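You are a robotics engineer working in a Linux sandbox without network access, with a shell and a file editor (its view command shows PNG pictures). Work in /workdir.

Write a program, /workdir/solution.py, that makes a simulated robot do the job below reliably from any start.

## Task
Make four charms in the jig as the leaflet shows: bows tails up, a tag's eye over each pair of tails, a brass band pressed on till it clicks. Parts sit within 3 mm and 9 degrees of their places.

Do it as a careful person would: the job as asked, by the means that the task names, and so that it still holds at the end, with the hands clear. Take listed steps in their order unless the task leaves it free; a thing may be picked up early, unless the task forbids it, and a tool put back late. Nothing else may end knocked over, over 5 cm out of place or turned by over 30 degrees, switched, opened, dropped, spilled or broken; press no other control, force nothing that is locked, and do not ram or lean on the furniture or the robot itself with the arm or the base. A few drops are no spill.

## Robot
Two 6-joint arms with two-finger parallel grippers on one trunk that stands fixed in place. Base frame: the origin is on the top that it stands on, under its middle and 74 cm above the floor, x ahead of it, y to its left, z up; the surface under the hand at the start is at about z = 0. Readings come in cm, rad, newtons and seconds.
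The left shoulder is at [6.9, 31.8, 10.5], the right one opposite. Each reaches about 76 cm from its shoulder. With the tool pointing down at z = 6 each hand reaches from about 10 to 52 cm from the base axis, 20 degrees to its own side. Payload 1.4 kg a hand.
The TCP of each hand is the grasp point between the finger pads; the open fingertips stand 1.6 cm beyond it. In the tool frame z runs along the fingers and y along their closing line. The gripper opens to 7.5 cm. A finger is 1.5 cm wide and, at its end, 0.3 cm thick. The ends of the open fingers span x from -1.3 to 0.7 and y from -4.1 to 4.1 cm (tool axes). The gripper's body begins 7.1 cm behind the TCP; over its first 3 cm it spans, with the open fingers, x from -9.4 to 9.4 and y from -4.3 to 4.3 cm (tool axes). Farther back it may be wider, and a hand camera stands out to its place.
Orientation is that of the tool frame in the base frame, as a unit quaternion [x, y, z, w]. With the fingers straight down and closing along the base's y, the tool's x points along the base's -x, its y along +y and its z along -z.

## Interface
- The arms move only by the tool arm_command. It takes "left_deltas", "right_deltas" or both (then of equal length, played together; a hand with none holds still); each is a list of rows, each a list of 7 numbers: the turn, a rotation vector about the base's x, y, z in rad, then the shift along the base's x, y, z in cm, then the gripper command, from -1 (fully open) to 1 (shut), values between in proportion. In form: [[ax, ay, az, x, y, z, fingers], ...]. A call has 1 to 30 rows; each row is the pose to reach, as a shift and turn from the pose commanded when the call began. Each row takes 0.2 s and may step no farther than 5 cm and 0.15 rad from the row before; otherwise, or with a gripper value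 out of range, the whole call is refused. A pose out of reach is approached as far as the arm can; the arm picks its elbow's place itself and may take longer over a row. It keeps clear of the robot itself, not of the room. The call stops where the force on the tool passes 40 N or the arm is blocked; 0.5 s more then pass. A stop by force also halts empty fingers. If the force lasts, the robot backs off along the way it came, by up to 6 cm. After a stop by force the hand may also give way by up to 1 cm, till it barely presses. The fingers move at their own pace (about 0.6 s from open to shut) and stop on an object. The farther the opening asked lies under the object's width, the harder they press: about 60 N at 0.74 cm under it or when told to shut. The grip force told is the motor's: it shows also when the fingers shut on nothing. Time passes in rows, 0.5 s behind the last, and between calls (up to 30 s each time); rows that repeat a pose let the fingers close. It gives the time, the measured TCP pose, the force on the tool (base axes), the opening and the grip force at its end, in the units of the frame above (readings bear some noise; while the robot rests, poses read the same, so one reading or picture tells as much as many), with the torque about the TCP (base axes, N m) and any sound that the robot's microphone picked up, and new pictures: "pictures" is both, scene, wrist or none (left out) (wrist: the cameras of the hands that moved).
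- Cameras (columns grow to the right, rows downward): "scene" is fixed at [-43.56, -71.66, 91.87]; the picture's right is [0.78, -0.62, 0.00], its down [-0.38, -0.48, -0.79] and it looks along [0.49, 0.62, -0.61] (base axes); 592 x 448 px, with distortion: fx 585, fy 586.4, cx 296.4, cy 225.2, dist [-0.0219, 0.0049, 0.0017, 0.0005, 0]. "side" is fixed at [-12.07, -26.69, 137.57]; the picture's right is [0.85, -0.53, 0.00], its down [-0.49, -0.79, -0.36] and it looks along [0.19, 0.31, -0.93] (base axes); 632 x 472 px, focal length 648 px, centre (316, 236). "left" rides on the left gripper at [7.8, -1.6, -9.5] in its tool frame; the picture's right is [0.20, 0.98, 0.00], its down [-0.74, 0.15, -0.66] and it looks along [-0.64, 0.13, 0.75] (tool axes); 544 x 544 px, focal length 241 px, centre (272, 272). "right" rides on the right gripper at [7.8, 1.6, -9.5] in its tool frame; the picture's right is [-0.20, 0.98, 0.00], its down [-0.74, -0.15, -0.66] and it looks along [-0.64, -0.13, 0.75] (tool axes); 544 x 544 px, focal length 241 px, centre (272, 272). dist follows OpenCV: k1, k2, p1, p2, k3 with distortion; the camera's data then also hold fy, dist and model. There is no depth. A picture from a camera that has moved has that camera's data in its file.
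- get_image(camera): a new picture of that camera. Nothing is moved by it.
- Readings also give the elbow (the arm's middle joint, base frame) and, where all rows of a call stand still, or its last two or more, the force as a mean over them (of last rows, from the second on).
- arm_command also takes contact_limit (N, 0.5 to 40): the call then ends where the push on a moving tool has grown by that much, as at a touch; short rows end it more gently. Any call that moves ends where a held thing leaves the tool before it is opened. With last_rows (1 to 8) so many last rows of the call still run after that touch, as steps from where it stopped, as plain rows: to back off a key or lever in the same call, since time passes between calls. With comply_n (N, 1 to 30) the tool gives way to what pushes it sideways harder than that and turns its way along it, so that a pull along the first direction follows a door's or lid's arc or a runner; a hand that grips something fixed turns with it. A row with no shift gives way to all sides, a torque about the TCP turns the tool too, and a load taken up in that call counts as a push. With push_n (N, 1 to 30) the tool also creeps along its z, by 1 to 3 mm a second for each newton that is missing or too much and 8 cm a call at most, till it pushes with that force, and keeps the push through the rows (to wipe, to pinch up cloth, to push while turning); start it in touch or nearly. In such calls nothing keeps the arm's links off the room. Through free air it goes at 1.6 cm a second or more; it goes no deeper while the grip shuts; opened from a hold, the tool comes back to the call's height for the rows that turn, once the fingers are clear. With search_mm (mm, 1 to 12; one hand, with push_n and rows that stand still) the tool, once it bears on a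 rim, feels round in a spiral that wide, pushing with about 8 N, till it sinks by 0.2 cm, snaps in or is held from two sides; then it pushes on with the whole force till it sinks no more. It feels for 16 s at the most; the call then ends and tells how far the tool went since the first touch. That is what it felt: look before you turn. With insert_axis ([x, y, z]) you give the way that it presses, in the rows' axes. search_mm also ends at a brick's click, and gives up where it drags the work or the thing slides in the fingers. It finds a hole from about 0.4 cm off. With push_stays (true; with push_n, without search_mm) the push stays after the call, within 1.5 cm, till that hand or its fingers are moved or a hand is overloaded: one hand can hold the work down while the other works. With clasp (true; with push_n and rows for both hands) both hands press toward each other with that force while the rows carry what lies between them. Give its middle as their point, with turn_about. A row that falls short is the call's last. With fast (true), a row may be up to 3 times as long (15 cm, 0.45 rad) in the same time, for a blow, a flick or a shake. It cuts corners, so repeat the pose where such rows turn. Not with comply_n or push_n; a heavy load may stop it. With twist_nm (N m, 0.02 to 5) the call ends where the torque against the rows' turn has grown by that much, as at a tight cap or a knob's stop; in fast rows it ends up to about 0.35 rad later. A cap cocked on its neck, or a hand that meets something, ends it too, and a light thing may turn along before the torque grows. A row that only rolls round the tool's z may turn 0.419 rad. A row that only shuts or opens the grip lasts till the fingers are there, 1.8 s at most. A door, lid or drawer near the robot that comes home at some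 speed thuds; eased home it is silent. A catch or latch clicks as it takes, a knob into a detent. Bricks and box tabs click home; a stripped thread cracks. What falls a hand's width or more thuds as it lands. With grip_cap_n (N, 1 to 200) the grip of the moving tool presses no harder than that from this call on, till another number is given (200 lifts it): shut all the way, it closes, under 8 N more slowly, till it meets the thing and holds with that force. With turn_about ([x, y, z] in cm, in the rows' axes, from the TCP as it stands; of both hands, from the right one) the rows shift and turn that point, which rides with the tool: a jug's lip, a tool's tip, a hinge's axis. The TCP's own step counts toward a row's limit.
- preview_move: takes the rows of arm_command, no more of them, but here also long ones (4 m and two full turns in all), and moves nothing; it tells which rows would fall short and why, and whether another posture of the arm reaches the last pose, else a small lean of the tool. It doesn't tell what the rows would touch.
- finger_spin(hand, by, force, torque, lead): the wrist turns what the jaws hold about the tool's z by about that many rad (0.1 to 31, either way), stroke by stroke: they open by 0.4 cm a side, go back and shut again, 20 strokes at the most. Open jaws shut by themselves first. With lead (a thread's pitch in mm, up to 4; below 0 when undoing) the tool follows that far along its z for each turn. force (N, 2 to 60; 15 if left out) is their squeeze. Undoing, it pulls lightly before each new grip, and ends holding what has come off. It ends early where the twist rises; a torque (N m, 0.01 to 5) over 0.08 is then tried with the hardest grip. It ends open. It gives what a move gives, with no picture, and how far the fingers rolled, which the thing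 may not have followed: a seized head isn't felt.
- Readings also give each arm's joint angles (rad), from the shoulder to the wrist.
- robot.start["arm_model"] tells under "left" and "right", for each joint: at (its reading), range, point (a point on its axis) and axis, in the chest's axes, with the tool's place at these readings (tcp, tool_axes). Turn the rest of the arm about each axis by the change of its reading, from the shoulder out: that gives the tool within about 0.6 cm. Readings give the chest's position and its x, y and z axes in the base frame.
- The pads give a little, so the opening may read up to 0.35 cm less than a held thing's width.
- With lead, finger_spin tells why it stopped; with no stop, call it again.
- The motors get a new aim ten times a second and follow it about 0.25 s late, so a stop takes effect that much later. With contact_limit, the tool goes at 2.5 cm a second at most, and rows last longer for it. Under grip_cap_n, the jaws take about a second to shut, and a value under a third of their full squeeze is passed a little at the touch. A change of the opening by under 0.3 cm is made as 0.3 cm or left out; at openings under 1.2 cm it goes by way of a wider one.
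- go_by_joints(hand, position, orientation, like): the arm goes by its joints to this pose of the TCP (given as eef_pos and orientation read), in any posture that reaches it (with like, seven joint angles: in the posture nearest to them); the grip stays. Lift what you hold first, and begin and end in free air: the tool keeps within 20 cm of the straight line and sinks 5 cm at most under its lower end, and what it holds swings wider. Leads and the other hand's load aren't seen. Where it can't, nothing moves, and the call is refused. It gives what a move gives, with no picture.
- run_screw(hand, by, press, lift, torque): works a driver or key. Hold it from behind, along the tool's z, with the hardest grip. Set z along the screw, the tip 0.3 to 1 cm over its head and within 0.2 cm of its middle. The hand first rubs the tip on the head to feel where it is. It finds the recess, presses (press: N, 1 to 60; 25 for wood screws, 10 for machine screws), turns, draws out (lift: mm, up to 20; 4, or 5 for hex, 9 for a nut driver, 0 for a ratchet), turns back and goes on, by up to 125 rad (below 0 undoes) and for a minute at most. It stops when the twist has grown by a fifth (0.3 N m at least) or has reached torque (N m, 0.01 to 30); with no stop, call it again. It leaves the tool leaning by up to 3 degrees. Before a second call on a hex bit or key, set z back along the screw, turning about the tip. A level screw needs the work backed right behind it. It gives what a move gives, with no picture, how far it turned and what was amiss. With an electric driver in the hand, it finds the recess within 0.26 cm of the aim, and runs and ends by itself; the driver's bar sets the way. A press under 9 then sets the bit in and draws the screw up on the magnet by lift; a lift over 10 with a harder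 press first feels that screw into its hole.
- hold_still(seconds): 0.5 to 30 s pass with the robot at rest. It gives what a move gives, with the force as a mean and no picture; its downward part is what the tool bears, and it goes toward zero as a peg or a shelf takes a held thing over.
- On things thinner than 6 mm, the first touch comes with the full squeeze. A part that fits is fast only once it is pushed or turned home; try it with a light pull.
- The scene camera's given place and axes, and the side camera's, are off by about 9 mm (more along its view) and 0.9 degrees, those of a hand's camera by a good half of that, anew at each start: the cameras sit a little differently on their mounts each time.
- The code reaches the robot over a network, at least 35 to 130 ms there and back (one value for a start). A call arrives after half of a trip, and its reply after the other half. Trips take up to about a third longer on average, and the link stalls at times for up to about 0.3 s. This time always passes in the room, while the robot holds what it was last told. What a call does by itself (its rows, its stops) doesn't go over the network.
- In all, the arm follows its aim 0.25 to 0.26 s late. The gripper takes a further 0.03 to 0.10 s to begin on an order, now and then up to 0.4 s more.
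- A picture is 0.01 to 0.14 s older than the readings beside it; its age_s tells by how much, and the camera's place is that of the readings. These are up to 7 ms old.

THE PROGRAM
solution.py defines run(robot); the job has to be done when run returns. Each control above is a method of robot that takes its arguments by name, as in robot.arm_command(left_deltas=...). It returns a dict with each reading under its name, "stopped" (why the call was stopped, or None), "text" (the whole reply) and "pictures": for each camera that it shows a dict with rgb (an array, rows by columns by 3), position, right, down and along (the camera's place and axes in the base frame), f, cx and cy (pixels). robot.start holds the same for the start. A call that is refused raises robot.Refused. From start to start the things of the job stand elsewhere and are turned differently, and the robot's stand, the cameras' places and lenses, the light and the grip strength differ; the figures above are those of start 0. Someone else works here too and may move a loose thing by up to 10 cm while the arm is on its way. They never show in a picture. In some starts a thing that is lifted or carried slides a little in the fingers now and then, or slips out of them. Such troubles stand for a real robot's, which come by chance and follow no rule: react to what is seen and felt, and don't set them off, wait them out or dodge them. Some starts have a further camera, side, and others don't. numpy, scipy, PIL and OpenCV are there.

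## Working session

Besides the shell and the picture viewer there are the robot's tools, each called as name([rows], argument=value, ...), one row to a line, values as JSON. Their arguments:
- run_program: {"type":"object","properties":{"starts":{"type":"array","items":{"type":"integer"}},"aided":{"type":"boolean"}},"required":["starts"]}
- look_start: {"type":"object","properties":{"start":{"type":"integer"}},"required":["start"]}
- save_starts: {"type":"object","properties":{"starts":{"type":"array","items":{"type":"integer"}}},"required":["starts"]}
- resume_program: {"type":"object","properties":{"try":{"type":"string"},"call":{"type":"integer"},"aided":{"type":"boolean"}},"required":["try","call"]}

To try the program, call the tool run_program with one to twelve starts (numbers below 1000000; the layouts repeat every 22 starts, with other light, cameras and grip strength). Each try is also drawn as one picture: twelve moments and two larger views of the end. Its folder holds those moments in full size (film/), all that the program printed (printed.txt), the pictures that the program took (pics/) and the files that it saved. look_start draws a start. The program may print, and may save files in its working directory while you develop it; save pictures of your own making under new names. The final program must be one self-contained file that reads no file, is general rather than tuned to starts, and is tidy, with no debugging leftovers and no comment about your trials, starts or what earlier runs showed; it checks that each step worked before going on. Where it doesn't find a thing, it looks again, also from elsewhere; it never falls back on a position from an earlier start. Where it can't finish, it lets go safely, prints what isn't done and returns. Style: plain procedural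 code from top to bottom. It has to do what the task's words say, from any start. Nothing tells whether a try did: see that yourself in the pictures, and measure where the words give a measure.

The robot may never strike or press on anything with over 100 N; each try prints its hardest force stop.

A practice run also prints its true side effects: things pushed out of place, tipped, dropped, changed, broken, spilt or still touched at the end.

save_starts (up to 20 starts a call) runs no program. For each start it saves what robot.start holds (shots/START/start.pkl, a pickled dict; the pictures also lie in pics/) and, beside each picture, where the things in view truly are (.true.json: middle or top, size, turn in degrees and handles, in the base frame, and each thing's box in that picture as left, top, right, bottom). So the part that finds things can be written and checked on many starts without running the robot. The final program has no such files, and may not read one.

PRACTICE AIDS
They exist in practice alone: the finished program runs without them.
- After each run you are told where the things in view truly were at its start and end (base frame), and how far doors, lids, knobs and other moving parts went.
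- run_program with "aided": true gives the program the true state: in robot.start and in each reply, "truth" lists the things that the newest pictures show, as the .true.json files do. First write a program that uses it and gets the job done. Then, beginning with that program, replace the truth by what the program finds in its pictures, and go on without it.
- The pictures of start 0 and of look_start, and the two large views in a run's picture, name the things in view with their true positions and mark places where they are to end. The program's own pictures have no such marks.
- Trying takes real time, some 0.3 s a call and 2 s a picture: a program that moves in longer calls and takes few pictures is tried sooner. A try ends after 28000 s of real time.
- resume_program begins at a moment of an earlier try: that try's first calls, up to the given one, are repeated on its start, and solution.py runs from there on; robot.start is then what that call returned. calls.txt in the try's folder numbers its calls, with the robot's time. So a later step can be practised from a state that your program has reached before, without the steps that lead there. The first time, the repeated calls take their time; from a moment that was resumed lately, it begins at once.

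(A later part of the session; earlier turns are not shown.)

```bash
cd /workdir; cat src/a_arm.py
```

```text
"""Makes four bow charms in the jig: bow, tag, brass band, in the leaflet's order.

Lengths are in cm and angles in rad; a pose is a 4 x 4 matrix. The hand cameras
match the edges of known shapes, and one Kalman filter turns these matches into
the places of the things and the errors of the arms' joints.
"""
import cv2
import numpy as np
from scipy.spatial.transform import Rotation

HANDS = ('left', 'right')
SIDE = {'left': 1, 'right': -1}
DEG = np.pi / 180
EYE = np.eye(4)
inv = np.linalg.inv
norm = np.linalg.norm

world = {}      # the robot, its last reply and the filter's covariance
arms = {}       # per hand: readings, command, joint errors, camera mount
things = {}     # per thing: kind, pose, and the hand that holds it, if any


# ---------------------------------------------------------------- poses

def shift(x=0.0, y=0.0, z=0.0):
    T = np.eye(4)
    T[:3, 3] = x, y, z
    return T


def turn(axis, angle):
    i, j = {'x': (1, 2), 'y': (2, 0), 'z': (0, 1)}[axis]
    T = np.eye(4)
    T[i, i] = T[j, j] = np.cos(angle)
    T[j, i] = np.sin(angle)
    T[i, j] = -T[j, i]
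    return T


def to_pose(v):
    """The pose with rotation vector v[:3] and position v[3:]."""
    T = shift(*v[3:])
    T[:3, :3] = cv2.Rodrigues(np.array(v[:3], float))[0]
    return T


def to_vector(T):
    return np.r_[Rotation.from_matrix(T[:3, :3]).as_rotvec(), T[:3, 3]]


def apply(T, points):
    return np.asarray(points, float) @ T[:3, :3].T + T[:3, 3]


def apart(a, b):
    return norm((a - b)[:2, 3])


def yaw_of(T):
    return np.arctan2(-T[0, 1], T[1, 1])


def downward(yaw=0.0, lean=0.0):
    """Fingers down; at yaw 0 the camera is on the robot's side, and lean > 0 lowers it."""
    return turn('z', yaw) @ turn('y', np.pi - lean)


# ---------------------------------------------------------------- arms

UPPER, FORE, BEND, DROP = 26.41, 25.22, 0.2402, 7.4
WRIST = np.array([-4.4, 0, -16.63])
LIMITS = np.array([[-2.5, 2.5], [-1.536, 2.059], [0.035, 3.054],
                   [-1.536, 1.536], [0.035, 3.107], [-2.059, 2.059]])


def base_of(hand):
    return np.array([6.0, 30.0 * SIDE[hand], 10.5])


def links(hand, q):
    """The frames of the shoulder, the elbow, the forearm's end and the tool."""
    shoulder = shift(*base_of(hand)) @ turn('z', q[0]) @ shift(x=2)
    elbow = shoulder @ turn('y', q[1]) @ shift(z=UPPER)
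    end = elbow @ turn('y', q[2] - BEND) @ shift(z=FORE)
    wrist = end @ turn('y', q[3] + BEND) @ shift(z=DROP)
    tool = wrist @ turn('x', q[4] - np.pi / 2) @ turn('z', q[5]) @ shift(*-WRIST)
    return shoulder, elbow, end, tool


def forward(hand, q):
    return links(hand, q)[3]


def joints(hand, T):
    """The joint angles for a tool pose; out of reach, those of the stretched arm."""
    w = apply(T, WRIST) - base_of(hand)
    swing = np.arctan2(w[1], w[0])
    M = turn('z', -swing) @ T
    pitch = np.arctan2(M[0, 2], M[2, 2]) % (2 * np.pi)
    r = np.hypot(w[0], w[1]) - 2 - DROP * np.sin(pitch)
    z = w[2] - DROP * np.cos(pitch)
    fold = np.arccos(np.clip((r * r + z * z - UPPER ** 2 - FORE ** 2) / (2 * UPPER * FORE), -1, 1))
    lift = np.arctan2(r, z) - np.arctan2(FORE * np.sin(fold), UPPER + FORE * np.cos(fold))
    return np.array([swing, lift, fold + BEND, pitch - lift - fold - BEND,
                     np.arccos(np.clip(M[1, 2], -1, 1)), np.arctan2(M[1, 0], M[1, 1])])


def within_limits(hand, q, spare):
    """The nearest joint angles that keep the motors that far from their ends."""
    bias = arms[hand]['bias']
    return np.clip(q, LIMITS[:, 0] + bias + spare, LIMITS[:, 1] + bias - spare)


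def spare_of(hand, q):
    """How far the joints are from their ends, and the elbow from being stretched."""
    read = q - arms[hand]['bias']
    return np.r_[read - LIMITS[:, 0], LIMITS[:, 1] - read, read[2] - BEND - 0.25]


def grip_for(gap):
    return float(np.clip(1 - gap / 3.76, -1, 1))


def require(condition, trouble):
    if not condition:
        raise RuntimeError(trouble)


def take_readings(reply):
    world['reply'] = reply
    world['clicked'] = world.get('clicked') or 'snap' in str(reply.get('heard'))
    for hand in HANDS:
        read = shift(*reply[hand + '_eef_pos'])
        read[:3, :3] = Rotation.from_quat(reply[hand + '_orientation']).as_matrix()
        arms[hand].update(read=read, q=joints(hand, read), gap=reply[hand + '_finger_gap'],
                          force=np.array(reply[hand + '_contact_force']))


def play(paths, may_stop=False, **options):
    """Sends each hand in paths through its list of poses, given in the motors' terms."""
    count = max(len(path) for path in paths.values())
    for first in range(0, count, 30):
        last = min(first + 30, count)
        rows = {}
        for hand, path in paths.items():
            arm = arms[hand]
            part = [path[min(k, len(path) - 1)] for k in range(first, last)]
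            rows[hand + '_deltas'] = [[*map(float, to_vector(T @ inv(arm['aim']))[:3]),
                                       *map(float, (T - arm['aim'])[:3, 3]), arm['grip']] for T in part]
            arm['aim'] = part[-1]
        wanted = {k: v for k, v in options.items() if k != 'pictures' or last == count}
        reply = world['robot'].arm_command(**rows, **wanted)
        take_readings(reply)
        if reply['stopped'] or 'out of reach' in reply['text']:
            for arm in arms.values():
                arm.update(aim=arm['read'], stopped=True)
            require(may_stop, 'the arm was stopped')
            break
    return reply


def renew_aim(hand):
    """Commands the present pose outright, as a stop leaves the command only roughly known."""
    reply = world['reply']
    arms[hand].update(aim=arms[hand]['read'], stopped=False)
    take_readings(world['robot'].go_by_joints(hand=hand, position=reply[hand + '_eef_pos'],
                                              orientation=reply[hand + '_orientation'], like=reply[hand + '_joint angles']))


def joint_path(hand, stops, pace=1.0):
    """Rows that take the arm through these joint angles, easing in and out."""
    q = [joints(hand, arms[hand]['aim']), *(within_limits(hand, stop, 0.01) - arms[hand]['bias'] for stop in stops)]
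    q = np.vstack([np.linspace(a, b, 25) for a, b in zip(q, q[1:])])
    poses = [forward(hand, row) for row in q]
    steps = [to_vector(inv(a) @ b) for a, b in zip(poses, poses[1:])]
    way = np.cumsum([0] + [max(norm(s[:3]) / 0.145, norm(s[3:]) / 4.8, 1e-9) / pace for s in steps])
    count = int(np.ceil(way[-1])) + 1
    speed = np.minimum(1, np.minimum(np.arange(count) + 0.5, np.arange(count)[::-1] + 0.5))
    marks = np.cumsum(speed) / speed.sum() * way[-1]
    return [forward(hand, [np.interp(m, way, column) for column in q.T]) for m in marks]


def line_path(hand, goal, step=2.0):
    """Rows that take the command straight to goal."""
    aim = arms[hand]['aim']
    v = to_vector(inv(aim) @ goal)
    count = int(np.ceil(max(norm(v[:3]) / 0.1, norm(v[3:]) / step, 1e-9)))
    return [aim @ to_pose(v * (k + 1) / count) for k in range(count)]


def polar(hand, swing, radius, height, lean=0.0):
    """The joint angles of a pose that faces away from the arm's base."""
    T = shift(*base_of(hand)[:2], height) @ turn('z', swing) @ shift(x=radius) @ downward(0, lean)
    return within_limits(hand, joints(hand, T), 0.06)
```

```bash
cd /workdir; cat src/b_shapes.py src/c_see.py
```

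```text
# ---------------------------------------------------------------- shapes
# A shape is a set of boxes, which hide things and must be kept clear of, and a
# table of points on its edges. A row of that table holds: the point, the edge's
# direction, its outward side, the change of colour to that side (0: any), when
# it is an outline (1: its wall faces the camera, -1: faces away, 0: always) and,
# for a point on the axis of a round rod, the rod's radius and the angle round its end.

ANY, DARKER, LIGHTER = (0, 0, 0), (-0.58, -0.58, -0.58), (0.58, 0.58, 0.58)
GREENER, REDDER, BLUER = (-0.7, 0.7, 0), (0.7, -0.7, 0), (-0.4, -0.2, 0.9)
STATIONS = (9.9, 3.3, -3.3, -9.9)
POCKET_X, SADDLE_X, PLATE, SEAT, TAIL_TOP = 2.05, -1.9, 0.8, 2.6, 4.8
EYE_X = 1.9
FIXTURES = ('jig', 'holder', 'rest')
SLOTS = [(x, y) for x in (-3.2, 3.2) for y in (3.6, -3.6)]
BERTHS = [(-3.0, y) for y in (6.6, 2.2, -2.2, -6.6)]


def box(x0, x1, y0, y1, z0, z1):
    return [[x0, y0, z0], [x1, y1, z1]]


def edge(a, b, out, colour, when=0, spacing=0.45):
    a, b = np.array(a, float), np.array(b, float)
    count = max(1, round(norm(b - a) / spacing) - 1)
    return [[*(a + (b - a) * (k + 1) / (count + 1)), *(b - a), *out, *colour, when, 0, 0]
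            for k in range(count)]


def rim(x0, x1, y0, y1, z, colour, when=0):
    corners = [(x0, y0, z), (x0, y1, z), (x1, y1, z), (x1, y0, z)]
    sides = [(-1, 0, 0), (0, 1, 0), (1, 0, 0), (0, -1, 0)]
    return [row for k in range(4) for row in edge(corners[k], corners[(k + 1) % 4], sides[k], colour, when)]


def arc(x, y, z, radius, colour, when=0, angles=range(0, 360, 30)):
    return [[x + radius * c, y + radius * s, z, -s, c, 0, c, s, 0, *colour, when, 0, 0]
            for c, s in ((np.cos(a * DEG), np.sin(a * DEG)) for a in angles)]


def rod(heights, radius, colour, angles=(0, 180)):
    return [[0, 0, z, 0, 0, 1, 0, 0, 0, *colour, 0, radius, a * DEG] for z in heights for a in angles]


def slab(x, y, height):
    return rim(-x, x, -y, y, height, GREENER, -1) + rim(-x, x, -y, y, 0, GREENER, 1)


def jig_shape():
    boxes, edges = [box(-4.25, 4.25, -15, 15, 0, PLATE)], slab(4.25, 15, PLATE)
    edges += rim(-4.055, -2.945, -5.52, 5.52, PLATE, ANY)
    for x in (-3.25, 3.25):
        for y in (-14, 14):
            boxes.append(box(x - 0.4, x + 0.4, y - 0.4, y + 0.4, PLATE, 1.02))
            edges += arc(x, y, 1.02, 0.41, LIGHTER, -1)
    for y in STATIONS:
        x0, x1 = SADDLE_X - 0.55, SADDLE_X + 0.55
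        boxes += [box(POCKET_X - 1, POCKET_X + 1, y - 2.9, y + 2.9, PLATE, 1.7),
                  box(x0, x1, y - 1.4, y + 1.4, PLATE, SEAT),
                  box(x0, x1, y - 1.4, y - 1, SEAT, 3.3), box(x0, x1, y + 1, y + 1.4, SEAT, 3.3)]
        edges += rim(POCKET_X - 1, POCKET_X + 1, y - 2.9, y + 2.9, 1.7, DARKER)
        edges += rim(x0, x1, y - 1, y + 1, SEAT, DARKER)[:3] + rim(x0, x1, y - 1, y + 1, SEAT, DARKER)[4:7]
        for side in (-1, 1):
            edges += edge((x0, y + side * 1.4, 3.3), (x1, y + side * 1.4, 3.3), (0, side, 0), DARKER, 0, 0.3)
    return boxes, edges


def holder_shape():
    edges = slab(5.2, 7.2, 1.6)
    for x, y in SLOTS:
        edges += rim(x - 0.6, x + 0.6, y - 2.5, y + 2.5, 1.6, LIGHTER, 1)
    return [box(-5.2, 5.2, -7.2, 7.2, 0, 1.6)], edges


def rest_shape():
    boxes = [box(-6.6, 6.6, -8.8, 8.8, 0, 0.8)] + [box(x - 0.3, x + 0.3, -8.3, 8.3, 0.8, 1.8) for x in (-4.8, -1.3)]
    return boxes, slab(6.6, 8.8, 0.8)


def leaflet_shape():
    slope = np.tan(30 * DEG)
    edges = edge((0, -21, 0.15), (0, 21, 0.15), (-1, 0, 0), GREENER, 0, 1.0)
    for y in (-21.05, 21.05):
        edges += edge((0, y, 0.15), (10 * slope, y, 10.15), (0, np.sign(y), 0), GREENER, 0, 0.7)
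    return [box(z * slope, 19.5, -21, 21, z, z + 1.5) for z in np.arange(0, 26, 1.5)], edges


def bow_shape():
    edges = rod(np.arange(2.3, 3.6, 0.2), 0.2, GREENER) + rod([3.64], 0.2, GREENER, (60, 90, 120))
    edges += rod(np.arange(0.9, 1.7, 0.2), 0.36, REDDER)
    return [box(-0.4, 0.4, -2.3, 2.3, 0, 1.8), box(-0.22, 0.22, -0.22, 0.22, 1.8, 4.0)], edges


def tag_shape():
    edges = []
    for z, when in ((0, 1), (0.3, -1)):
        for side in (-1, 1):
            edges += edge((-1.8, side * 0.9, z), (1.8, side * 0.9, z), (0, side, 0), GREENER, when, 0.3)
            edges += arc(side * 1.7, 0, z, 0.9, GREENER, when, np.arange(-75, 76, 15) + 90 - side * 90)
    return [box(-2.4, 2.4, -0.8, 0.8, 0, 0.3)], edges


def band_shape():
    edges = arc(0, 0, 0.92, 0.59, BLUER, 0, range(0, 360, 15)) + arc(0, 0, 0.06, 0.59, BLUER, 1, range(0, 360, 30))
    edges += arc(0, 0, 0.9, 0.27, LIGHTER)
    return [box(-0.55, 0.55, -0.55, 0.55, 0, 0.95)], edges


SHAPES = {kind: tuple(np.array(rows, float) for rows in make())
          for kind, make in (('jig', jig_shape), ('holder', holder_shape), ('rest', rest_shape),
                             ('leaflet', leaflet_shape), ('bow', bow_shape), ('tag', tag_shape),
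                             ('band', band_shape))}


def circle(radius, z, x=0.0):
    return np.array([(x + radius * np.cos(a), radius * np.sin(a), z) for a in np.arange(12) * 30 * DEG])


# Per part: points round each of its convex pieces that show its colour.
LOOP = np.array([(0.3 * np.cos(b), 1.2 + 0.88 * np.sin(b) * np.cos(a), 0.9 + 0.78 * np.sin(b) * np.sin(a))
                 for a in np.arange(0, 360, 30) * DEG for b in np.arange(30, 151, 30) * DEG])
HULLS = {'bow': (LOOP, LOOP * [1, -1, 1], np.vstack([circle(0.18, z) for z in (1.8, 2.5, 3.2, 3.8)])),
         'tag': (np.vstack([circle(0.85, z, x) for x in (-1.7, -0.6, 0.6, 1.7) for z in (0, 0.3)]),),
         'band': (np.vstack([circle(0.6, 0), circle(0.6, 1)]),)}
SKINS = {kind: np.vstack(hulls) for kind, hulls in HULLS.items()}

# Corners of the two fingers of the right hand, y counted outward from the pad; the left hand is its mirror image.
FINGERS = np.array([
    [[0.54, 0.027, 1.547], [0.615, 0.276, 1.556], [0.66, 0.76, -1.265], [0.702, 2.366, -5.161],
     [-0.675, -0.025, 1.327], [-3.902, 0.129, -2.667]],
    [[0.522, 0.026, 1.545], [0.601, 0.286, 1.553], [0.609, 0.768, -1.171], [0.597, 2.441, -5.167],
     [-0.608, -0.028, 1.404], [-4.061, 0.138, -2.484]]])
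TIP = 1.6


def finger_edges(hand, gap):
    rows = []
    for corners, side, inner_gap in zip(FINGERS, (-SIDE[hand], SIDE[hand]), (4.8, 0.8)):
        c = (corners + [0, gap / 2, 0]) * [1, side, 1]
        rows += edge(c[0], c[1], (0, 0, 1), ANY, 0, 0.08)
        rows += edge(c[1], c[2], (0, side, 0), ANY, 0, 0.22) + edge(c[2], c[3], (0, side, 0), ANY, 0, 0.3)
        if gap > inner_gap:
            rows += edge(c[0], c[4], (0, -side, 0), ANY, 0, 0.25) + edge(c[4], c[5], (0, -side, 0), ANY, 0, 0.35)
    return np.array(rows)


# ---------------------------------------------------------------- pictures

def view_of(hand, picture):
    """A picture with the arm's readings and its maps of colour."""
    rgb = picture['rgb'].astype(np.float32)
    soft = cv2.GaussianBlur(rgb, (0, 0), 0.8)
    total = soft.sum(2) + 15
    return dict(hand=hand, rgb=rgb, q=arms[hand]['q'], gap=arms[hand]['gap'], f=picture['f'],
                centre=np.array([picture['cx'], picture['cy']]) - 0.5, light=total / 3,
                red=(soft[..., 0] - soft[..., 1]) / total, yellow=(soft[..., 1] - soft[..., 2]) / total)


def colour_mask(view, colour):
    red, yellow = view['red'], view['yellow']
    if colour == 'green':
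        return (red < -0.2) & (yellow > 0.04)
    if colour == 'grey':
        return (abs(red) < 0.1) & (abs(yellow) < 0.05) & (view['light'] > 45)
    if colour == 'wood':
        return (red > 0.02) & (red + 2 * yellow > 0.17)
    if colour == 'brass':
        return (red > -0.05) & (yellow > 0.18)
    if colour == 'brass on red':
        return (red > 0) & (yellow > 0.1)
    return red > 0.3


def pixels(view, points):
    return points[..., :2] / np.maximum(points[..., 2:], 0.5) * view['f'] + view['centre']


def tool_pose(hand, q=None):
    """Where the tool truly is, as far as the filter knows."""
    arm = arms[hand]
    return forward(hand, (arm['q'] if q is None else q) + arm['bias'] + arm['play'])


def pose_of(name):
    thing = things[name]
    return tool_pose(thing['hand']) @ thing['pose'] if thing['hand'] else thing['pose']


def camera_pose(view):
    return view['camera'] if 'camera' in view else tool_pose(view['hand'], view['q']) @ arms[view['hand']]['mount']


def corners_of(boxes):
    return np.array([[b[i, 0], b[j, 1], b[k, 2]] for b in boxes for i in (0, 1) for j in (0, 1) for k in (0, 1)])


def gripper_mask(view):
    """True where the hand's own fingers and body fill the picture."""
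    if 'mask' not in view:
        finger = np.array([[0.7, -0.05, 1.62], [0.7, 0.36, 1.62], [-0.75, -0.05, 1.55], [0.7, 2.6, -5.2],
                           [0.7, -0.05, -6.5], [-4.1, -0.05, -2.4], [-7, 0, -7], [-7, 3, -7], [0.7, 2.6, -6.5]])
        hulls = [(finger + [0, view['gap'] / 2, 0]) * [1, side, 1] for side in (-1, 1)]
        hulls.append(corners_of(np.array([box(-9, 1, -6, 6, -14, -6)])))
        mask = np.zeros(view['light'].shape, np.uint8)
        for hull in hulls:
            uv = pixels(view, apply(inv(arms[view['hand']]['mount']), hull))
            cv2.fillConvexPoly(mask, cv2.convexHull(np.rint(uv).astype(np.int32)), 1)
        view['mask'] = cv2.dilate(mask, np.ones((3, 3))) > 0
    return view['mask']


def in_sight(view, uv):
    at = np.rint(uv).astype(int)
    inside = ((at >= 4) & (at < np.array(view['light'].shape[::-1]) - 4)).all(-1)
    at = at * inside[..., None]
    return inside & ~gripper_mask(view)[at[..., 1], at[..., 0]]


def behind(points, eye, boxes):
    """True for the points that one of the boxes hides from the eye."""
    ray = (eye - points)[:, None] + 1e-9
    a = (boxes[:, 0] + 0.03 - points[:, None]) / ray
    b = (boxes[:, 1] - 0.03 - points[:, None]) / ray
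    enter, leave = np.minimum(a, b).max(2), np.maximum(a, b).min(2)
    return ((enter < leave) & (enter > 0) & (enter < 1)).any(1)


def outline(view, edges, X):
    """Of edges at pose X before the camera: the points on view, their outward normals in the picture, their colours."""
    point, along, out, colour = (edges[:, k:k + 3].copy() for k in (0, 3, 6, 9))
    when, radius, angle = edges[:, 12:].T
    ray = inv(X)[:3, 3] - point
    ray /= norm(ray, axis=1)[:, None]
    r = radius > 0
    across = np.cross(along[r], ray[r])
    across /= norm(across, axis=1)[:, None] + 1e-9
    out[r] = np.cos(angle[r, None]) * across + np.sin(angle[r, None]) * np.cross(ray[r], across)
    along[r] = np.cross(ray[r], out[r])
    point += radius[:, None] * out
    uv = pixels(view, apply(X, point))
    normal = (pixels(view, apply(X, point + 1e-3 * along)) - uv)[:, ::-1] * [1, -1]
    normal *= np.sign(((pixels(view, apply(X, point + 1e-3 * out)) - uv) * normal).sum(1))[:, None]
    normal /= norm(normal, axis=1)[:, None] + 1e-12
    shown = (when * (ray * out).sum(1) >= 0) & (apply(X, point)[:, 2] > 2)
    return point[shown], normal[shown], colour[shown]


def nearest_steps(view, uv, normal, colour, reach):
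    """Along each normal, the offset and the strength of the best step in colour."""
    s = np.arange(-reach - 2.5, reach + 2.6, 0.5)
    profile = 0
    for k in (-1, 0, 1):
        at = (uv[:, None] + normal[:, None] * s[:, None] + k * (normal[:, ::-1] * [1, -1])[:, None]).astype(np.float32)
        profile = profile + cv2.remap(view['rgb'], at[..., 0], at[..., 1], cv2.INTER_LINEAR, None, cv2.BORDER_REPLICATE) / 3
    taps = (-0.06, -0.25, -0.5, -0.48, 0, 0.48, 0.5, 0.25, 0.06)
    slope = sum(tap * profile[:, k:len(s) - 8 + k] for k, tap in enumerate(taps))
    s = s[4:-4]
    step = np.where(colour.any(1)[:, None], np.einsum('nsc,nc->ns', slope, colour), norm(slope, axis=2))
    peak = (step[:, 1:-1] >= step[:, :-2]) & (step[:, 1:-1] > step[:, 2:])
    k = np.argmax(peak * step[:, 1:-1] * np.exp(-0.5 * (s[1:-1] / reach) ** 2), 1) + 1
    n = np.arange(len(uv))
    a, b, c = step[n, k - 1], step[n, k], step[n, k + 1]
    return s[k] + np.clip(0.25 * (a - c) / np.minimum(a - 2 * b + c, -1e-6), -0.5, 0.5), b * peak[n, k - 1]


def fit_edges(sights, X0, prior, start, reaches):
    """Moves a shape from pose X0 (before the camera) until its edges meet those in the pictures.

    sights lists (view, edges, test for points that can be seen). Gives the move, its
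    covariance, the number of points on view and the share of them that met an edge.
    """
    move, stiffness = np.array(start, float), inv(prior)
    for reach in reaches:
        X = X0 @ to_pose(move)
        found, count = [], 0
        for view, edges, visible in sights:
            point, normal, colour = outline(view, edges, X)
            keep = visible(point, X)
            if keep.sum() < 6:
                return move, prior, 0, 0.0
            point, normal, colour = point[keep], normal[keep], colour[keep]
            uv = pixels(view, apply(X, point))
            offset, strength = nearest_steps(view, uv, normal, colour, reach)
            found.append(np.c_[point, normal, uv + normal * offset[:, None]][strength > 6])
            count += len(point)
        point, normal, target = np.split(np.vstack(found), [3, 5], axis=1)
        noise = max(0.25, reach / 10) ** 2 * (1 + len(point) / 20)
        for width in np.array([1, 0.5, 0.25, 0.2, 0.2]) * max(reach, 2.5):
            X = X0 @ to_pose(move)
            seen = apply(X, point)
            miss = ((target - pixels(view, seen)) * normal).sum(1)
            pull = np.c_[normal, -(normal * seen[:, :2]).sum(1) / seen[:, 2]] * view['f'] / seen[:, 2:]
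            J = np.c_[np.cross(point, pull @ X[:3, :3]), pull @ X0[:3, :3]]
            weighted = J.T / (1 + (miss / width) ** 2) / noise
            covariance = inv(weighted @ J + stiffness)
            move = move + covariance @ (weighted @ miss - stiffness @ move)
    return move, covariance, count, (abs(miss) < 1).sum() / count


def calibrate_mount(hand, views):
    """Finds the camera's true place on the hand from the outlines of the fingers."""
    X0 = inv(arms[hand]['mount'])
    axis = np.arange(-1.5, 1.51, 0.1)
    shifts = np.stack(np.meshgrid(axis, axis, axis), -1).reshape(-1, 3)
    image = np.mean([cv2.GaussianBlur(np.sqrt(view['rgb']), (0, 0), 1.5) for view in views], 0)
    du, dv = cv2.Sobel(image, -1, 1, 0), cv2.Sobel(image, -1, 0, 1)
    score = 0
    for point, normal, _ in zip(*outline(views[0], finger_edges(hand, views[0]['gap']), X0)):
        u, v = np.clip(np.rint(pixels(views[0], apply(X0, point + shifts))), 0, len(image) - 1).astype(int).T
        score = score + np.minimum(norm(du[v, u] * normal[0] + dv[v, u] * normal[1], axis=1), 3)
    sights = [(view, finger_edges(hand, view['gap']), lambda point, X: np.ones(len(point), bool)) for view in views]
    prior = np.diag([0.02] * 3 + [1.0] * 3) ** 2
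    move, _, _, share = fit_edges(sights, X0, prior, np.r_[0, 0, 0, shifts[score.argmax()]], (6, 3, 2))
    arms[hand]['mount'] = inv(X0 @ to_pose(move))
    return share


# ---------------------------------------------------------------- the filter
# Its state has six numbers for each thing (a small move of it) and two sets of six for
# each arm: the joints' lasting bias, and their play, which fades as the arm moves on.

BIAS = np.array([0.01, 0.03, 0.03, 0.04, 0.04, 0.04])
PLAY = np.array([0.003, 0.004, 0.005, 0.006, 0.004, 0.004])
ON_TABLE = (0.001, 0.001, 0.2, 4.0, 4.0, 0.01)
FIT_ERROR = (0.002, 0.002, 0.002, 0.01, 0.01, 0.01)


def slot(key):
    if key not in world['slots']:
        world['slots'].append(key)
        world['cov'] = np.pad(world['cov'], (0, 6))
    k = 6 * world['slots'].index(key)
    return slice(k, k + 6)


def set_spread(key, spread, pose=EYE):
    s, axes = slot(key), np.kron(np.eye(2), pose[:3, :3])
    world['cov'][s, :] = world['cov'][:, s] = 0
    world['cov'][s, s] = axes.T @ np.diag(np.square(spread)) @ axes


def set_thing(name, pose, spread, hand=None):
    """Notes a thing's pose and how unsure that is, in the base's axes or those of the hand that holds it."""
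    things.setdefault(name, {}).update(kind=name.split()[0], pose=pose, hand=hand)
    set_spread(name, spread, pose)


def loosen(name):
    """Allows for a thing having been nudged along the table."""
    world['cov'][slot(name), slot(name)] += np.diag(np.square((0, 0, 0.01, 0.15, 0.15, 0)))


def fade_play(hand, q):
    arm, s = arms[hand], slot((hand, 'play'))
    keep = 0.97 * np.exp(-norm(q - arm['q_seen']) / 0.4) if (q != arm['q_seen']).any() else 1.0
    world['cov'][s, :] *= keep
    world['cov'][:, s] *= keep
    world['cov'][s, s] += np.diag(PLAY ** 2 * (1 - keep ** 2))
    arm.update(play=arm['play'] * keep, q_seen=q)


def align(view, name, reaches=(8, 4, 2), least=0.55, start=None, search=()):
    """Matches a thing in a picture and, if it fits, lets the filter learn from it.

    The match begins at the expected pose, or at start. While it is poor, it is begun
    anew on rings round that pose, whose radii search lists.
    """
    hand, thing = view['hand'], things[name]
    fade_play(hand, view['q'])
    camera = camera_pose(view)
    pose = pose_of(name)
    H = np.zeros((6, len(world['cov'])))
    H[:, slot(name)] = np.eye(6)
    if not thing['hand']:
        tool = tool_pose(hand, view['q'])
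        J = [to_vector(inv(pose) @ tool @ inv(tool_pose(hand, view['q'] + 1e-5 * e)) @ pose) / 1e-5 for e in np.eye(6)]
        H[:, slot((hand, 'bias'))] = H[:, slot((hand, 'play'))] = np.transpose(J)
    prior = H @ world['cov'] @ H.T + np.diag(np.square(FIT_ERROR))
    blockers = [(inv(pose_of(other)) @ pose, SHAPES[things[other]['kind']][0]) for other in things
                if norm(pose_of(other)[:3, 3] - pose[:3, 3]) < 20 and (other != name or name in FIXTURES)]

    def visible(point, X):
        keep = in_sight(view, pixels(view, apply(X, point)))
        for T, boxes in blockers:
            keep &= ~behind(apply(T, point), apply(T, inv(X)[:3, 3]), boxes)
        return keep

    def fit(aside):
        first = (np.zeros(6) if start is None else to_vector(inv(pose) @ start)) + np.r_[0, 0, 0, aside, 0]
        return fit_edges([(view, SHAPES[thing['kind']][1], visible)], inv(camera) @ pose, prior, first, reaches)

    enough = 0.15 * len(SHAPES[thing['kind']][1])
    move, covariance, count, share = fit((0, 0))
    for radius in search:
        if count >= enough and share < 0.8:
            best = max((fit(radius * np.array([np.cos(a), np.sin(a)])) for a in np.arange(8) * 45 * DEG),
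                       key=lambda result: result[3] * (result[2] >= enough))
            if best[3] > share + 0.15:
                move, covariance, count, share = best
    surprise = move @ inv(prior) @ move
    trace('align', name, count, round(share, 2), round(surprise, 1), move, np.sqrt(np.diag(covariance)))
    if count < enough or share < least or (surprise > 60 and (share < 0.8 or count < 60)):
        return False
    gain = world['cov'] @ H.T @ inv(prior)
    change = gain @ move
    world['cov'] -= gain @ (prior - covariance) @ gain.T
    for key in world['slots']:
        if key in things:
            things[key]['pose'] = things[key]['pose'] @ to_pose(change[slot(key)])
        elif key[0] in HANDS:
            arms[key[0]][key[1]] = arms[key[0]][key[1]] + change[slot(key)]
    return True


# ---------------------------------------------------------------- the table from above

def grid_of(xs, ys):
    return np.stack(np.meshgrid(xs, ys, indexing='ij'), -1)


CELL = 0.5
GRID = grid_of(np.arange(-10, 80, CELL), np.arange(-95, 95, CELL))


def top_map(views, colour, height):
    """Per cell of the grid: 1 where the views show that colour, -1 where another, 0 where unseen."""
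    votes, weights = 0, 0
    points = np.dstack([GRID, np.full(GRID.shape[:2], height)])
    for view in views:
        camera = camera_pose(view)
        seen = apply(inv(camera), points)
        uv = pixels(view, seen).astype(np.float32)
        steepness = (camera[2, 3] - height) / norm(seen, axis=2)
        weight = in_sight(view, uv) * (seen[..., 2] > 2) * (steepness > 0.3) * steepness ** 2
        mask = colour_mask(view, colour).astype(np.float32)
        votes = votes + weight * (2 * cv2.remap(mask, uv[..., 0], uv[..., 1], cv2.INTER_LINEAR) - 1)
        weights = weights + weight
    return (votes / (weights + 0.01)).astype(np.float32)


def plan_view(x, y):
    return [(-x - 1.5, x + 1.5, -y - 1.5, y + 1.5, -1), (-x, x, -y, y, 1)]


# Per thing: its colour, the height at which that is looked for, and the patches that do (1) and don't (-1) have it.
LOOKS = {'jig': ('grey', 1.0, plan_view(4.25, 15)),
         'holder': ('wood', 1.2, plan_view(5.4, 7.4)),
         'rest': ('wood', 0.7, plan_view(6.6, 8.8)),
         'leaflet': ('grey', 0.0, [(-2.5, 5, -26, 26, -1), (0, 12, -21, 21, 1)])}


def best_match(views, name):
    """The score (up to 1) and the pose of the place on the table that looks most like that thing."""
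    colour, height, patches = LOOKS[name]
    image = top_map(views, colour, height)
    for known in set(FIXTURES) & set(things) - {name}:
        x, y, _ = apply(inv(pose_of(known)), np.dstack([GRID, image])).transpose(2, 0, 1)
        image[(abs(x) < SHAPES[known][0][0, 1, 0] + 1) & (abs(y) < SHAPES[known][0][0, 1, 1] + 1)] = -1
    half = int(np.hypot(*np.abs(patches[0])[[1, 3]]) / CELL) + 1
    offsets = grid_of(*[np.arange(-half, half + 1) * CELL] * 2)
    best = (-1, EYE)
    for yaw in np.arange(-90, 90, 4) * DEG:
        x, y = (offsets @ turn('z', yaw)[:2, :2]).transpose(2, 0, 1)
        kernel = np.zeros(x.shape, np.float32)
        for x0, x1, y0, y1, sign in patches:
            kernel[(x >= x0) & (x <= x1) & (y >= y0) & (y <= y1)] = sign
        kernel /= 2 * np.where(kernel > 0, (kernel > 0).sum(), (kernel < 0).sum())
        score = cv2.filter2D(image, -1, kernel, borderType=cv2.BORDER_CONSTANT)
        at = np.unravel_index(score.argmax(), score.shape)
        if score[at] > best[0]:
            best = (score[at], shift(*GRID[at]) @ turn('z', yaw))
    return best


def begin(robot):
    world.clear(), arms.clear(), things.clear()
    world.update(robot=robot, slots=[], cov=np.zeros((0, 0)), count=0, empty=[], green=np.zeros(GRID.shape[:2], bool))
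    arms.update({hand: dict(grip=-1.0, bias=np.zeros(6), play=np.zeros(6), failed=[], stopped=False) for hand in HANDS})
    take_readings(robot.start)
    for hand, arm in arms.items():
        picture = robot.start['pictures'][hand]
        camera = shift(*picture['position'])
        camera[:3, :3] = Rotation.from_matrix(np.transpose([picture[k] for k in ('right', 'down', 'along')])).as_matrix()
        arm.update(aim=arm['read'], mount=inv(arm['read']) @ camera, q_seen=arm['q'])
        set_spread((hand, 'bias'), BIAS)
        set_spread((hand, 'play'), PLAY)
```

```bash
cd /workdir; cat src/d_plan.py
```

```text
# ---------------------------------------------------------------- keeping clear

# Balls (x, y, z, radius) that fill a finger, y counted from its pad, and the rest of the hand.
FINGER_BALLS = np.array([(x, r, z, r) for z, r, xs in (
    (1.4, 0.16, (-0.5, -0.15, 0.15, 0.45)), (1.0, 0.2, (-0.8, -0.4, 0, 0.42)), (0.5, 0.24, (-1.2, -0.65, -0.1, 0.4)),
    (-0.2, 0.32, (-1.7, -1, -0.3, 0.35)), (-1.3, 0.45, (-2.5, -1.2, 0.2)), (-3, 0.9, (-3.6, -1.8, 0)),
    (-5.2, 1.4, (-5.2, -2.8, -0.5))) for x in xs])
BODY_BALLS = np.array([(x, y, -9.3, 2.8) for x in (-7, -4.4, -1.5) for y in (-2.6, 2.6)]
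                      + [(-4.4, 0, -13, 4.2), (-4.4, 0, -16.6, 4.2)])
STAND = np.array([box(-6, 5.5, -5.5, 5.5, 0, 10), box(-30, 3, -3, 3, 0, 70)], float)
BASE_PLATE = np.array([box(-4.5, 4.5, -10.5, 10.5, 0, 0.3)], float)
BASE_CORE = np.array([box(-1, 1, -8.5, 8.5, 0, 5)], float)      # the robot keeps its hands 3 cm from this


def balls(hand, q, gap):
    """Balls (x, y, z, radius) that fill the hand, and those that fill the arm."""
    shoulder, elbow, end, tool = links(hand, q)
    fingers = [(FINGER_BALLS + [0, gap / 2, 0, 0]) * [1, side, 1, 1] for side in (-1, 1)]
    camera = [(7.8, -1.6 * SIDE[hand], -10.3, 2.7), (3.5, -SIDE[hand], -12, 1.6)]
    on_hand = np.vstack([*fingers, BODY_BALLS, camera])
    on_hand[:, :3] = apply(tool, on_hand[:, :3])
    on_arm = [(*base_of(hand)[:2], 4.5, 4.3)]
    on_arm += [(*apply(shoulder, (0, 0, z)), r) for z, r in ((0, 4.7), (6, 3.2), (12, 3), (18, 3.5))]
    on_arm += [(*elbow[:3, 3], 5.5)] + [(*apply(elbow @ turn('y', BEND), (-6, 0, z)), 4) for z in (2, 9, 16)]
    on_arm += [(*end[:3, 3], 4.5), (*apply(end @ turn('y', q[3] + BEND), (-7, 0, DROP)), 4.2)]
    return on_hand, np.array(on_arm)


def gap_to_boxes(spheres, pose, boxes):
    centres = apply(inv(pose), spheres[:, :3])[:, None]
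    outside = np.maximum(boxes[:, 0] - centres, centres - boxes[:, 1])
    distance = norm(np.maximum(outside, 0), axis=2) + np.minimum(outside.max(2), 0)
    return distance.min(1) - spheres[:, 3]


def gap_between(a, b):
    return (norm(a[:, None, :3] - b[:, :3], axis=2) - a[:, 3:] - b[:, 3]).min()


def other(hand):
    return HANDS[hand == 'left']


def held_by(hand):
    return next((name for name in things if things[name]['hand'] == hand), None)


def posture(hand):
    return arms[hand]['q'] + arms[hand]['bias']


def clearance(hand, q, gap, ignore=(), other_q=None):
    """The least room, in cm, round the arm at these joint angles, with the other arm where it is or at other_q."""
    on_hand, on_arm = balls(hand, q, gap)
    moving = np.vstack([on_hand, on_arm[3:]])
    other_q, margin = (posture(other(hand)), 3) if other_q is None else (other_q, 4)
    other_arm = np.vstack(balls(other(hand), other_q, 7.5))
    room = [(moving[:, 2] - moving[:, 3]).min(), gap_to_boxes(moving, EYE, STAND).min() - 0.5,
            gap_between(on_hand, on_arm[:5]) - 0.5, gap_between(moving, other_arm) - margin,
            world['left edge'] + 0.5 - (moving[:, 1] + moving[:, 3]).max()]
    base = shift(*base_of(HANDS[int(on_hand[0, 1] < 0)])[:2])
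    if on_hand[:, 0].min() < base[0, 3] + 9:
        room += [gap_to_boxes(on_hand, base, BASE_PLATE).min(),
                 gap_to_boxes(balls(hand, q - arms[hand]['bias'], gap)[0], base, BASE_CORE).min() - 3]
    for name, thing in things.items():
        if name == 'leaflet':
            room.append(gap_to_boxes(moving, thing['pose'], SHAPES[name][0]).min() - 0.7)
        elif not thing['hand'] and name not in ignore and norm(thing['pose'][:3, 3] - on_hand[0, :3]) < 30:
            room.append(gap_to_boxes(on_hand, thing['pose'], SHAPES[thing['kind']][0]).min())
    return min(room)


def route(hand, goal):
    """Joint angles to pass through on the way to goal, or None."""
    arm = arms[hand]
    start = joints(hand, tool_pose(hand))
    gap = max(min(arm['gap'], 2.0), (1 - arm['grip']) * 3.76)
    if spare_of(hand, goal).min() < 0 or clearance(hand, goal, gap) < 0:
        return None
    need = min(1.0, clearance(hand, start, gap) - 0.3, clearance(hand, goal, gap) - 0.3)
    lowest = min(forward(hand, start)[2, 3], forward(hand, goal)[2, 3], 10) - 0.7

    stops = [start, goal] + [polar(hand, swing * DEG, radius, height, lean * DEG) for swing in range(-100, 101, 20)
                             for radius, height, lean in ((18, 15, 0), (24, 16, 10), (32, 16, 20))]
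    for q in (start, goal):
        stops += [polar(hand, q[0], radius, 15) for radius in (24, 18)]
        farther = shift(8 * np.cos(q[0]), 8 * np.sin(q[0]), 2) @ forward(hand, q)
        stops.append(within_limits(hand, joints(hand, farther), 0.06))
    known = {}

    def free(i, j):
        if (i, j) not in known:
            between = np.linspace(stops[i], stops[j], int(abs(stops[i] - stops[j]).max() / 0.07) + 3)[1:]
            known[i, j] = all(forward(hand, q)[2, 3] > lowest and clearance(hand, q, gap) > need for q in between)
        return known[i, j]

    vias = [i for i in range(2, len(stops)) if spare_of(hand, stops[i]).min() > 0]
    ways = [(0, 1)] + [(0, i, 1) for i in vias] + [(0, i, j, 1) for i in vias for j in vias if i != j]
    ways.sort(key=lambda way: sum(0.3 + norm(stops[i] - stops[j]) for i, j in zip(way, way[1:])))
    for way in ways[:250]:
        if free(*way[-2:]) and all(free(i, j) for i, j in zip(way, way[1:])):
            return [stops[i] for i in way[1:]]
    return None


def travel(hand, goal, **options):
    """Takes the tool through free air to a pose; False if there is no way."""
    stops = route(hand, joints(hand, goal))
    trace('travel', hand, goal[:3, 3], stops and len(stops))
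    if stops:
        if arms[hand]['stopped']:
            renew_aim(hand)
        play({hand: joint_path(hand, stops, 0.8 if held_by(hand) else 1.0)}, **options)
    return bool(stops)


def parking(hand):
    """The joint angles of the arm drawn in and turned as far from the other one as the room allows."""
    far_off = polar(other(hand), -SIDE[hand] * np.pi / 2, 20, 16)
    choices = [polar(hand, swing * DEG * SIDE[hand], 20, 16) for swing in (70, 55, 40, 25, 10, 0)]
    return next((q for q in choices if clearance(hand, q, 7.5, (), far_off) > 1.5), choices[-1])


def park(hand):
    q = within_limits(hand, arms[hand]['parking'], 0.06)
    require(norm(q - posture(hand)) < 0.06 or travel(hand, forward(hand, q)), 'the idle arm has no way back')


# ---------------------------------------------------------------- grasps
# A hold is the tool's pose in a part's frame. A way to move a part is its cost, the hold
# by which it is taken and the hold by which it is put down; these differ if it has to be stood up.

TIP_HEIGHT = {'bow': 2.15, 'tag': -0.3, 'band': 0.4}    # of the fingertips over the part's underside
PAD_HEIGHT = {'bow': 2.9, 'tag': 0.15, 'band': 0.7}     # of the middle of the hold
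ASKEW_COST = {'bow': 0.3, 'tag': 1.5, 'band': 0.0}      # of a hold with the fingers not closing along y
PINCH_SPOTS = {'bow': ((0, -1.4, 0.9), (0, 1.4, 0.9), (0, 0, 0.9), (0, 0, 2.7), (0, 0, 3.4)),
               'tag': [(x, 0, 0.15) for x in (-1.6, -0.8, 0, 0.8, 1.6)]}


def seat_in_jig(kind, station):
    x, z = {'bow': (POCKET_X, PLATE), 'tag': (POCKET_X - EYE_X, SEAT), 'band': (POCKET_X, SEAT + 0.3)}[kind]
    return shift(x, STATIONS[station], z)


def seat_of(kind, station):
    return pose_of('jig') @ seat_in_jig(kind, station)


def parts_at(station):
    return [name for name in things if things[name].get('station') == station]


def width_in(name, G):
    """How wide a part is between the fingers in that hold."""
    kind = things[name]['kind']
    if kind == 'band' or not things[name]['lying']:
        return {'bow': 0.4, 'tag': 1.8 + 3.4 * abs(G[0, 1]), 'band': 1.2}[kind]
    x, y, z = apply(inv(G), SKINS[kind]).T
    return 2 * abs(y[(z < TIP + 0.2) & (x < 0.8) & (x > 0.8 * (z - TIP - 1))]).max(initial=0.2)


def hold(kind, yaw, lean, depth):
    """The hold, in degrees, with the middle of the fingertips that far past the middle of the hold."""
    return shift(z=PAD_HEIGHT[kind]) @ downward(yaw * DEG, lean * DEG) @ shift(z=depth - TIP)


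def upright_hold(kind, yaw, lean, tip_height):
    drop = PAD_HEIGHT[kind] - tip_height - 0.6 * abs(np.sin(lean * DEG))
    return hold(kind, yaw, lean, drop / np.cos(lean * DEG))


def upright_ways(kind, on_rest=False):
    ways = []
    for yaw in range(0, 360, 90 if kind == 'tag' else 15):
        tip_height = max(TIP_HEIGHT[kind], 0.02 if not on_rest else -0.1 if yaw % 180 else -0.3)
        for lean in range(-40, 41, 5 if kind == 'tag' else 10):
            for aside in (0, -0.3, 0.3) if kind == 'band' and abs(lean) < 25 else (0,):
                G = turn('z', yaw * DEG) @ shift(x=aside) @ upright_hold(kind, 0, lean, tip_height)
                ways.append((3 * abs(lean) * DEG + 5 * abs(aside) + ASKEW_COST[kind] * (yaw % 180 > 0), G, G))
    return ways


def righting_ways(pose):
    """Ways to stand up a bow: by its tails if it leans or lies flat, by its knot if it is propped on a loop."""
    if pose[2, 2] > 0.6:
        return upright_ways('bow')
    if pose[2, 0] < -0.9:
        return [(0.1 * (slant - lean), hold('bow', yaw, side * slant, 0), hold('bow', yaw, side * lean, 0))
                for yaw, side in ((0, 1), (180, -1)) for slant in (53, 57) for lean in (50, 45, 42)]
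    roll, ways = np.arctan2(pose[2, 1], pose[2, 2]), []
    for side in (1, -1) if pose[2, 0] > -0.15 else ():
        for lean in (25, 32, 40):
            take = shift(z=0.9) @ turn('x', -roll) @ downward(side * 90 * DEG, side * lean * DEG) @ shift(z=0.4 - TIP)
            ways += [(2 * left * DEG, take, shift(y=-2.3) @ turn('x', left * DEG) @ shift(y=2.3) @ take)
                     for left in (10, 25, 40, 50, 58)]
    return ways


def ways_for(name):
    """The ways to take a part such that it can be put down upright."""
    thing = things[name]
    if not thing['lying']:
        return upright_ways(thing['kind'], 'home' in thing)
    if thing['kind'] != 'band':
        return righting_ways(thing['pose']) if thing['kind'] == 'bow' else []
    ways = [(0, upright_hold('band', yaw, lean, 0.15), upright_hold('band', yaw, -lean, 0.15))
            for yaw in range(0, 360, 15) for lean in (-32, 32)]
    return [way for way in ways if abs((thing['pose'] @ way[1])[:3, 1] @ thing.get('tried', np.zeros(3))) < 0.55]


def pinches(name):
    """Ways to pinch a bow or tag from above, however it lies; the narrow and deep ones cost least."""
    pose, ways = pose_of(name), []
    for spot in apply(pose, PINCH_SPOTS[things[name]['kind']]):
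        holds = [(lean, depth, inv(pose) @ shift(*spot) @ downward(yaw * DEG, lean * DEG) @ shift(z=depth - TIP))
                 for yaw in range(0, 360, 10) for lean in (0, 20, -20) for depth in (0.5, 0.3, 0.1, -0.1)]
        costs = [1.5 * width_in(name, G) + 4 * (0.5 - depth) + abs(lean) / 25 for lean, depth, G in holds]
        ways += [(costs[k], holds[k][2], holds[k][2]) for k in np.argsort(costs)[:200] if width_in(name, holds[k][2]) < 2.7]
    return ways


def spins_of(kind, pose):
    """The poses in which a part looks the same as in this one."""
    return [pose @ turn('z', yaw * DEG) for yaw in range(0, 360, {'bow': 180, 'tag': 360, 'band': 15}[kind])]


def above(hand, T):
    """The pose from which the tool goes down to T."""
    height = max(4.0, 10.5 - T[2, 3])
    q = joints(hand, shift(*(-0.6 * height * T[:2, 2]), height) @ T)
    return forward(hand, within_limits(hand, q, 0.08))


def strain(hand, T, gap, ignore):
    """How awkward it is to work at a pose, the more so near one where work has failed; infinite if the arm can't."""
    q, idle, rooms = joints(hand, T), arms[other(hand)]['parking'], []
    for pose, need in ((T, 0.03), (above(hand, T), 0.2), (shift(z=3.5) @ T, 0.2)):
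        there = joints(hand, pose)
        rooms.append(clearance(hand, there, gap, ignore, idle) if spare_of(hand, there).min() > 0.035 else -1)
        if rooms[-1] < need:
            return np.inf
    cramped = np.maximum(0.35 - spare_of(hand, q)[:-1], 0).sum()
    cost = 0.1 / (rooms[0] + 0.03) + 4 * cramped + 3 * max(1.1 - q[2], 0) + 0.1 * abs(q[5])
    return cost + sum(3 * np.exp(-norm(q - failed) / 0.4) for failed in arms[hand]['failed'])


def takings(name, source, ways):
    """The ways, each with its hand, in which a part can be taken from source; the easiest first."""
    slacks = (0.0, 1.0) if things[name]['perched'] else (1.0,)
    found = [(cost + max(strain(hand, source @ take, width_in(name, take) + slack, [name]) for slack in slacks),
              hand, take, put) for cost, take, put in ways for hand in HANDS]
    return sorted([taking for taking in found if taking[0] < np.inf], key=lambda taking: taking[0])


def plan_transfer(name, choices, targets, station=None):
    """The easiest of these takings to bring a part to one of the targets, or None."""
    best, least, known = None, np.inf, {}
    ignore = [name] + ([] if station is None else parts_at(station))
    for cost, hand, take, put in choices:
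        for target in targets if cost < least else ():
            T = target @ put
            key = (hand, *T[:3].round(2).flat)
            if key not in known:
                known[key] = strain(hand, T, width_in(name, put) + 0.8, ignore) + 0.4 * (1 + T[0, 0])
            if cost + known[key] < least:
                least = cost + known[key]
                best = dict(cost=least, name=name, hand=hand, take=take, put=put, target=target, station=station)
    return best


def free_spots(near):
    """Places on the bare table with room all round, the nearest first."""
    bare = cv2.erode(world['green'].astype(np.uint8), np.ones((13, 13))) > 0
    spots = np.array([(x, y, 0, 3.6) for x, y in GRID[::5, ::5][bare[::5, ::5]] if 5 < x < 45]).reshape(-1, 4)
    for name, thing in things.items():
        if not thing['hand']:
            spots = spots[gap_to_boxes(spots, thing['pose'], SHAPES[thing['kind']][0]) > 0]
    return sorted(spots[:, :2], key=lambda spot: norm(spot - near))[:60]


def plan_set_down(name, choices, station):
    """The easiest of these takings to stand a part on the table where it can go on to that station, or None."""
    kind = things[name]['kind']
    onward = upright_ways(kind)
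    seats = spins_of(kind, seat_of(kind, station))
    any_hold = [(cost, hand, G, G) for cost, G, _ in onward for hand in HANDS]
    if not choices or not plan_transfer(name, any_hold, seats, station):
        return None
    best, least = None, np.inf
    for count, spot in enumerate(free_spots((pose_of(name) + seats[0])[:2, 3] / 2)):
        for yaw in ((0,) if kind == 'band' else (0, 35, -35, 70, -70)) if least > 3 + 0.4 * count else ():
            place = shift(*spot) @ turn('z', yaw * DEG)
            first = plan_transfer(name, choices, spins_of(kind, place @ shift(z=0.7 * (kind == 'tag'))))
            if first and first['cost'] < least:
                second = plan_transfer(name, takings(name, place, onward), seats, station)
                if second and first['cost'] + second['cost'] < least:
                    best, least = dict(first, place=place), first['cost'] + second['cost']
    return best


def plan_lay_down(name, choices):
    """One of these takings to lay a tilted part on the open table, where it falls flat; or None.

    A tag is tipped toward its face, and a bow is laid such that it can then be stood up.
    """
    kind, pose = things[name]['kind'], pose_of(name)
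    tip = min(norm(pose[:2, 2]), 0.45) * (kind == 'tag')
    tilted = turn('y', -tip) @ turn('z', -np.arctan2(pose[1, 2], pose[0, 2])) @ pose
    skin = apply(tilted, SKINS[kind])
    tilted = shift(*-skin.mean(0)[:2], 0.4 - skin[:, 2].min()) @ tilted
    for spot in free_spots(pose[:2, 3]) if choices else ():
        for yaw in (180, 135, -135, 90, -90, 45, -45, 0):
            place = shift(*spot) @ turn('z', yaw * DEG)
            plan = plan_transfer(name, choices[:20], [place @ tilted])
            flat = place @ shift(-1.2, 0, 0.4) @ turn('y', 90 * DEG)
            if plan and (kind != 'bow' or pose[2, 2] > 0.95 or any(way[0] < 2.5 for way in takings(name, flat, righting_ways(flat)))):
                return dict(plan, place=place @ tilted, tumbles=True)
    return None
```

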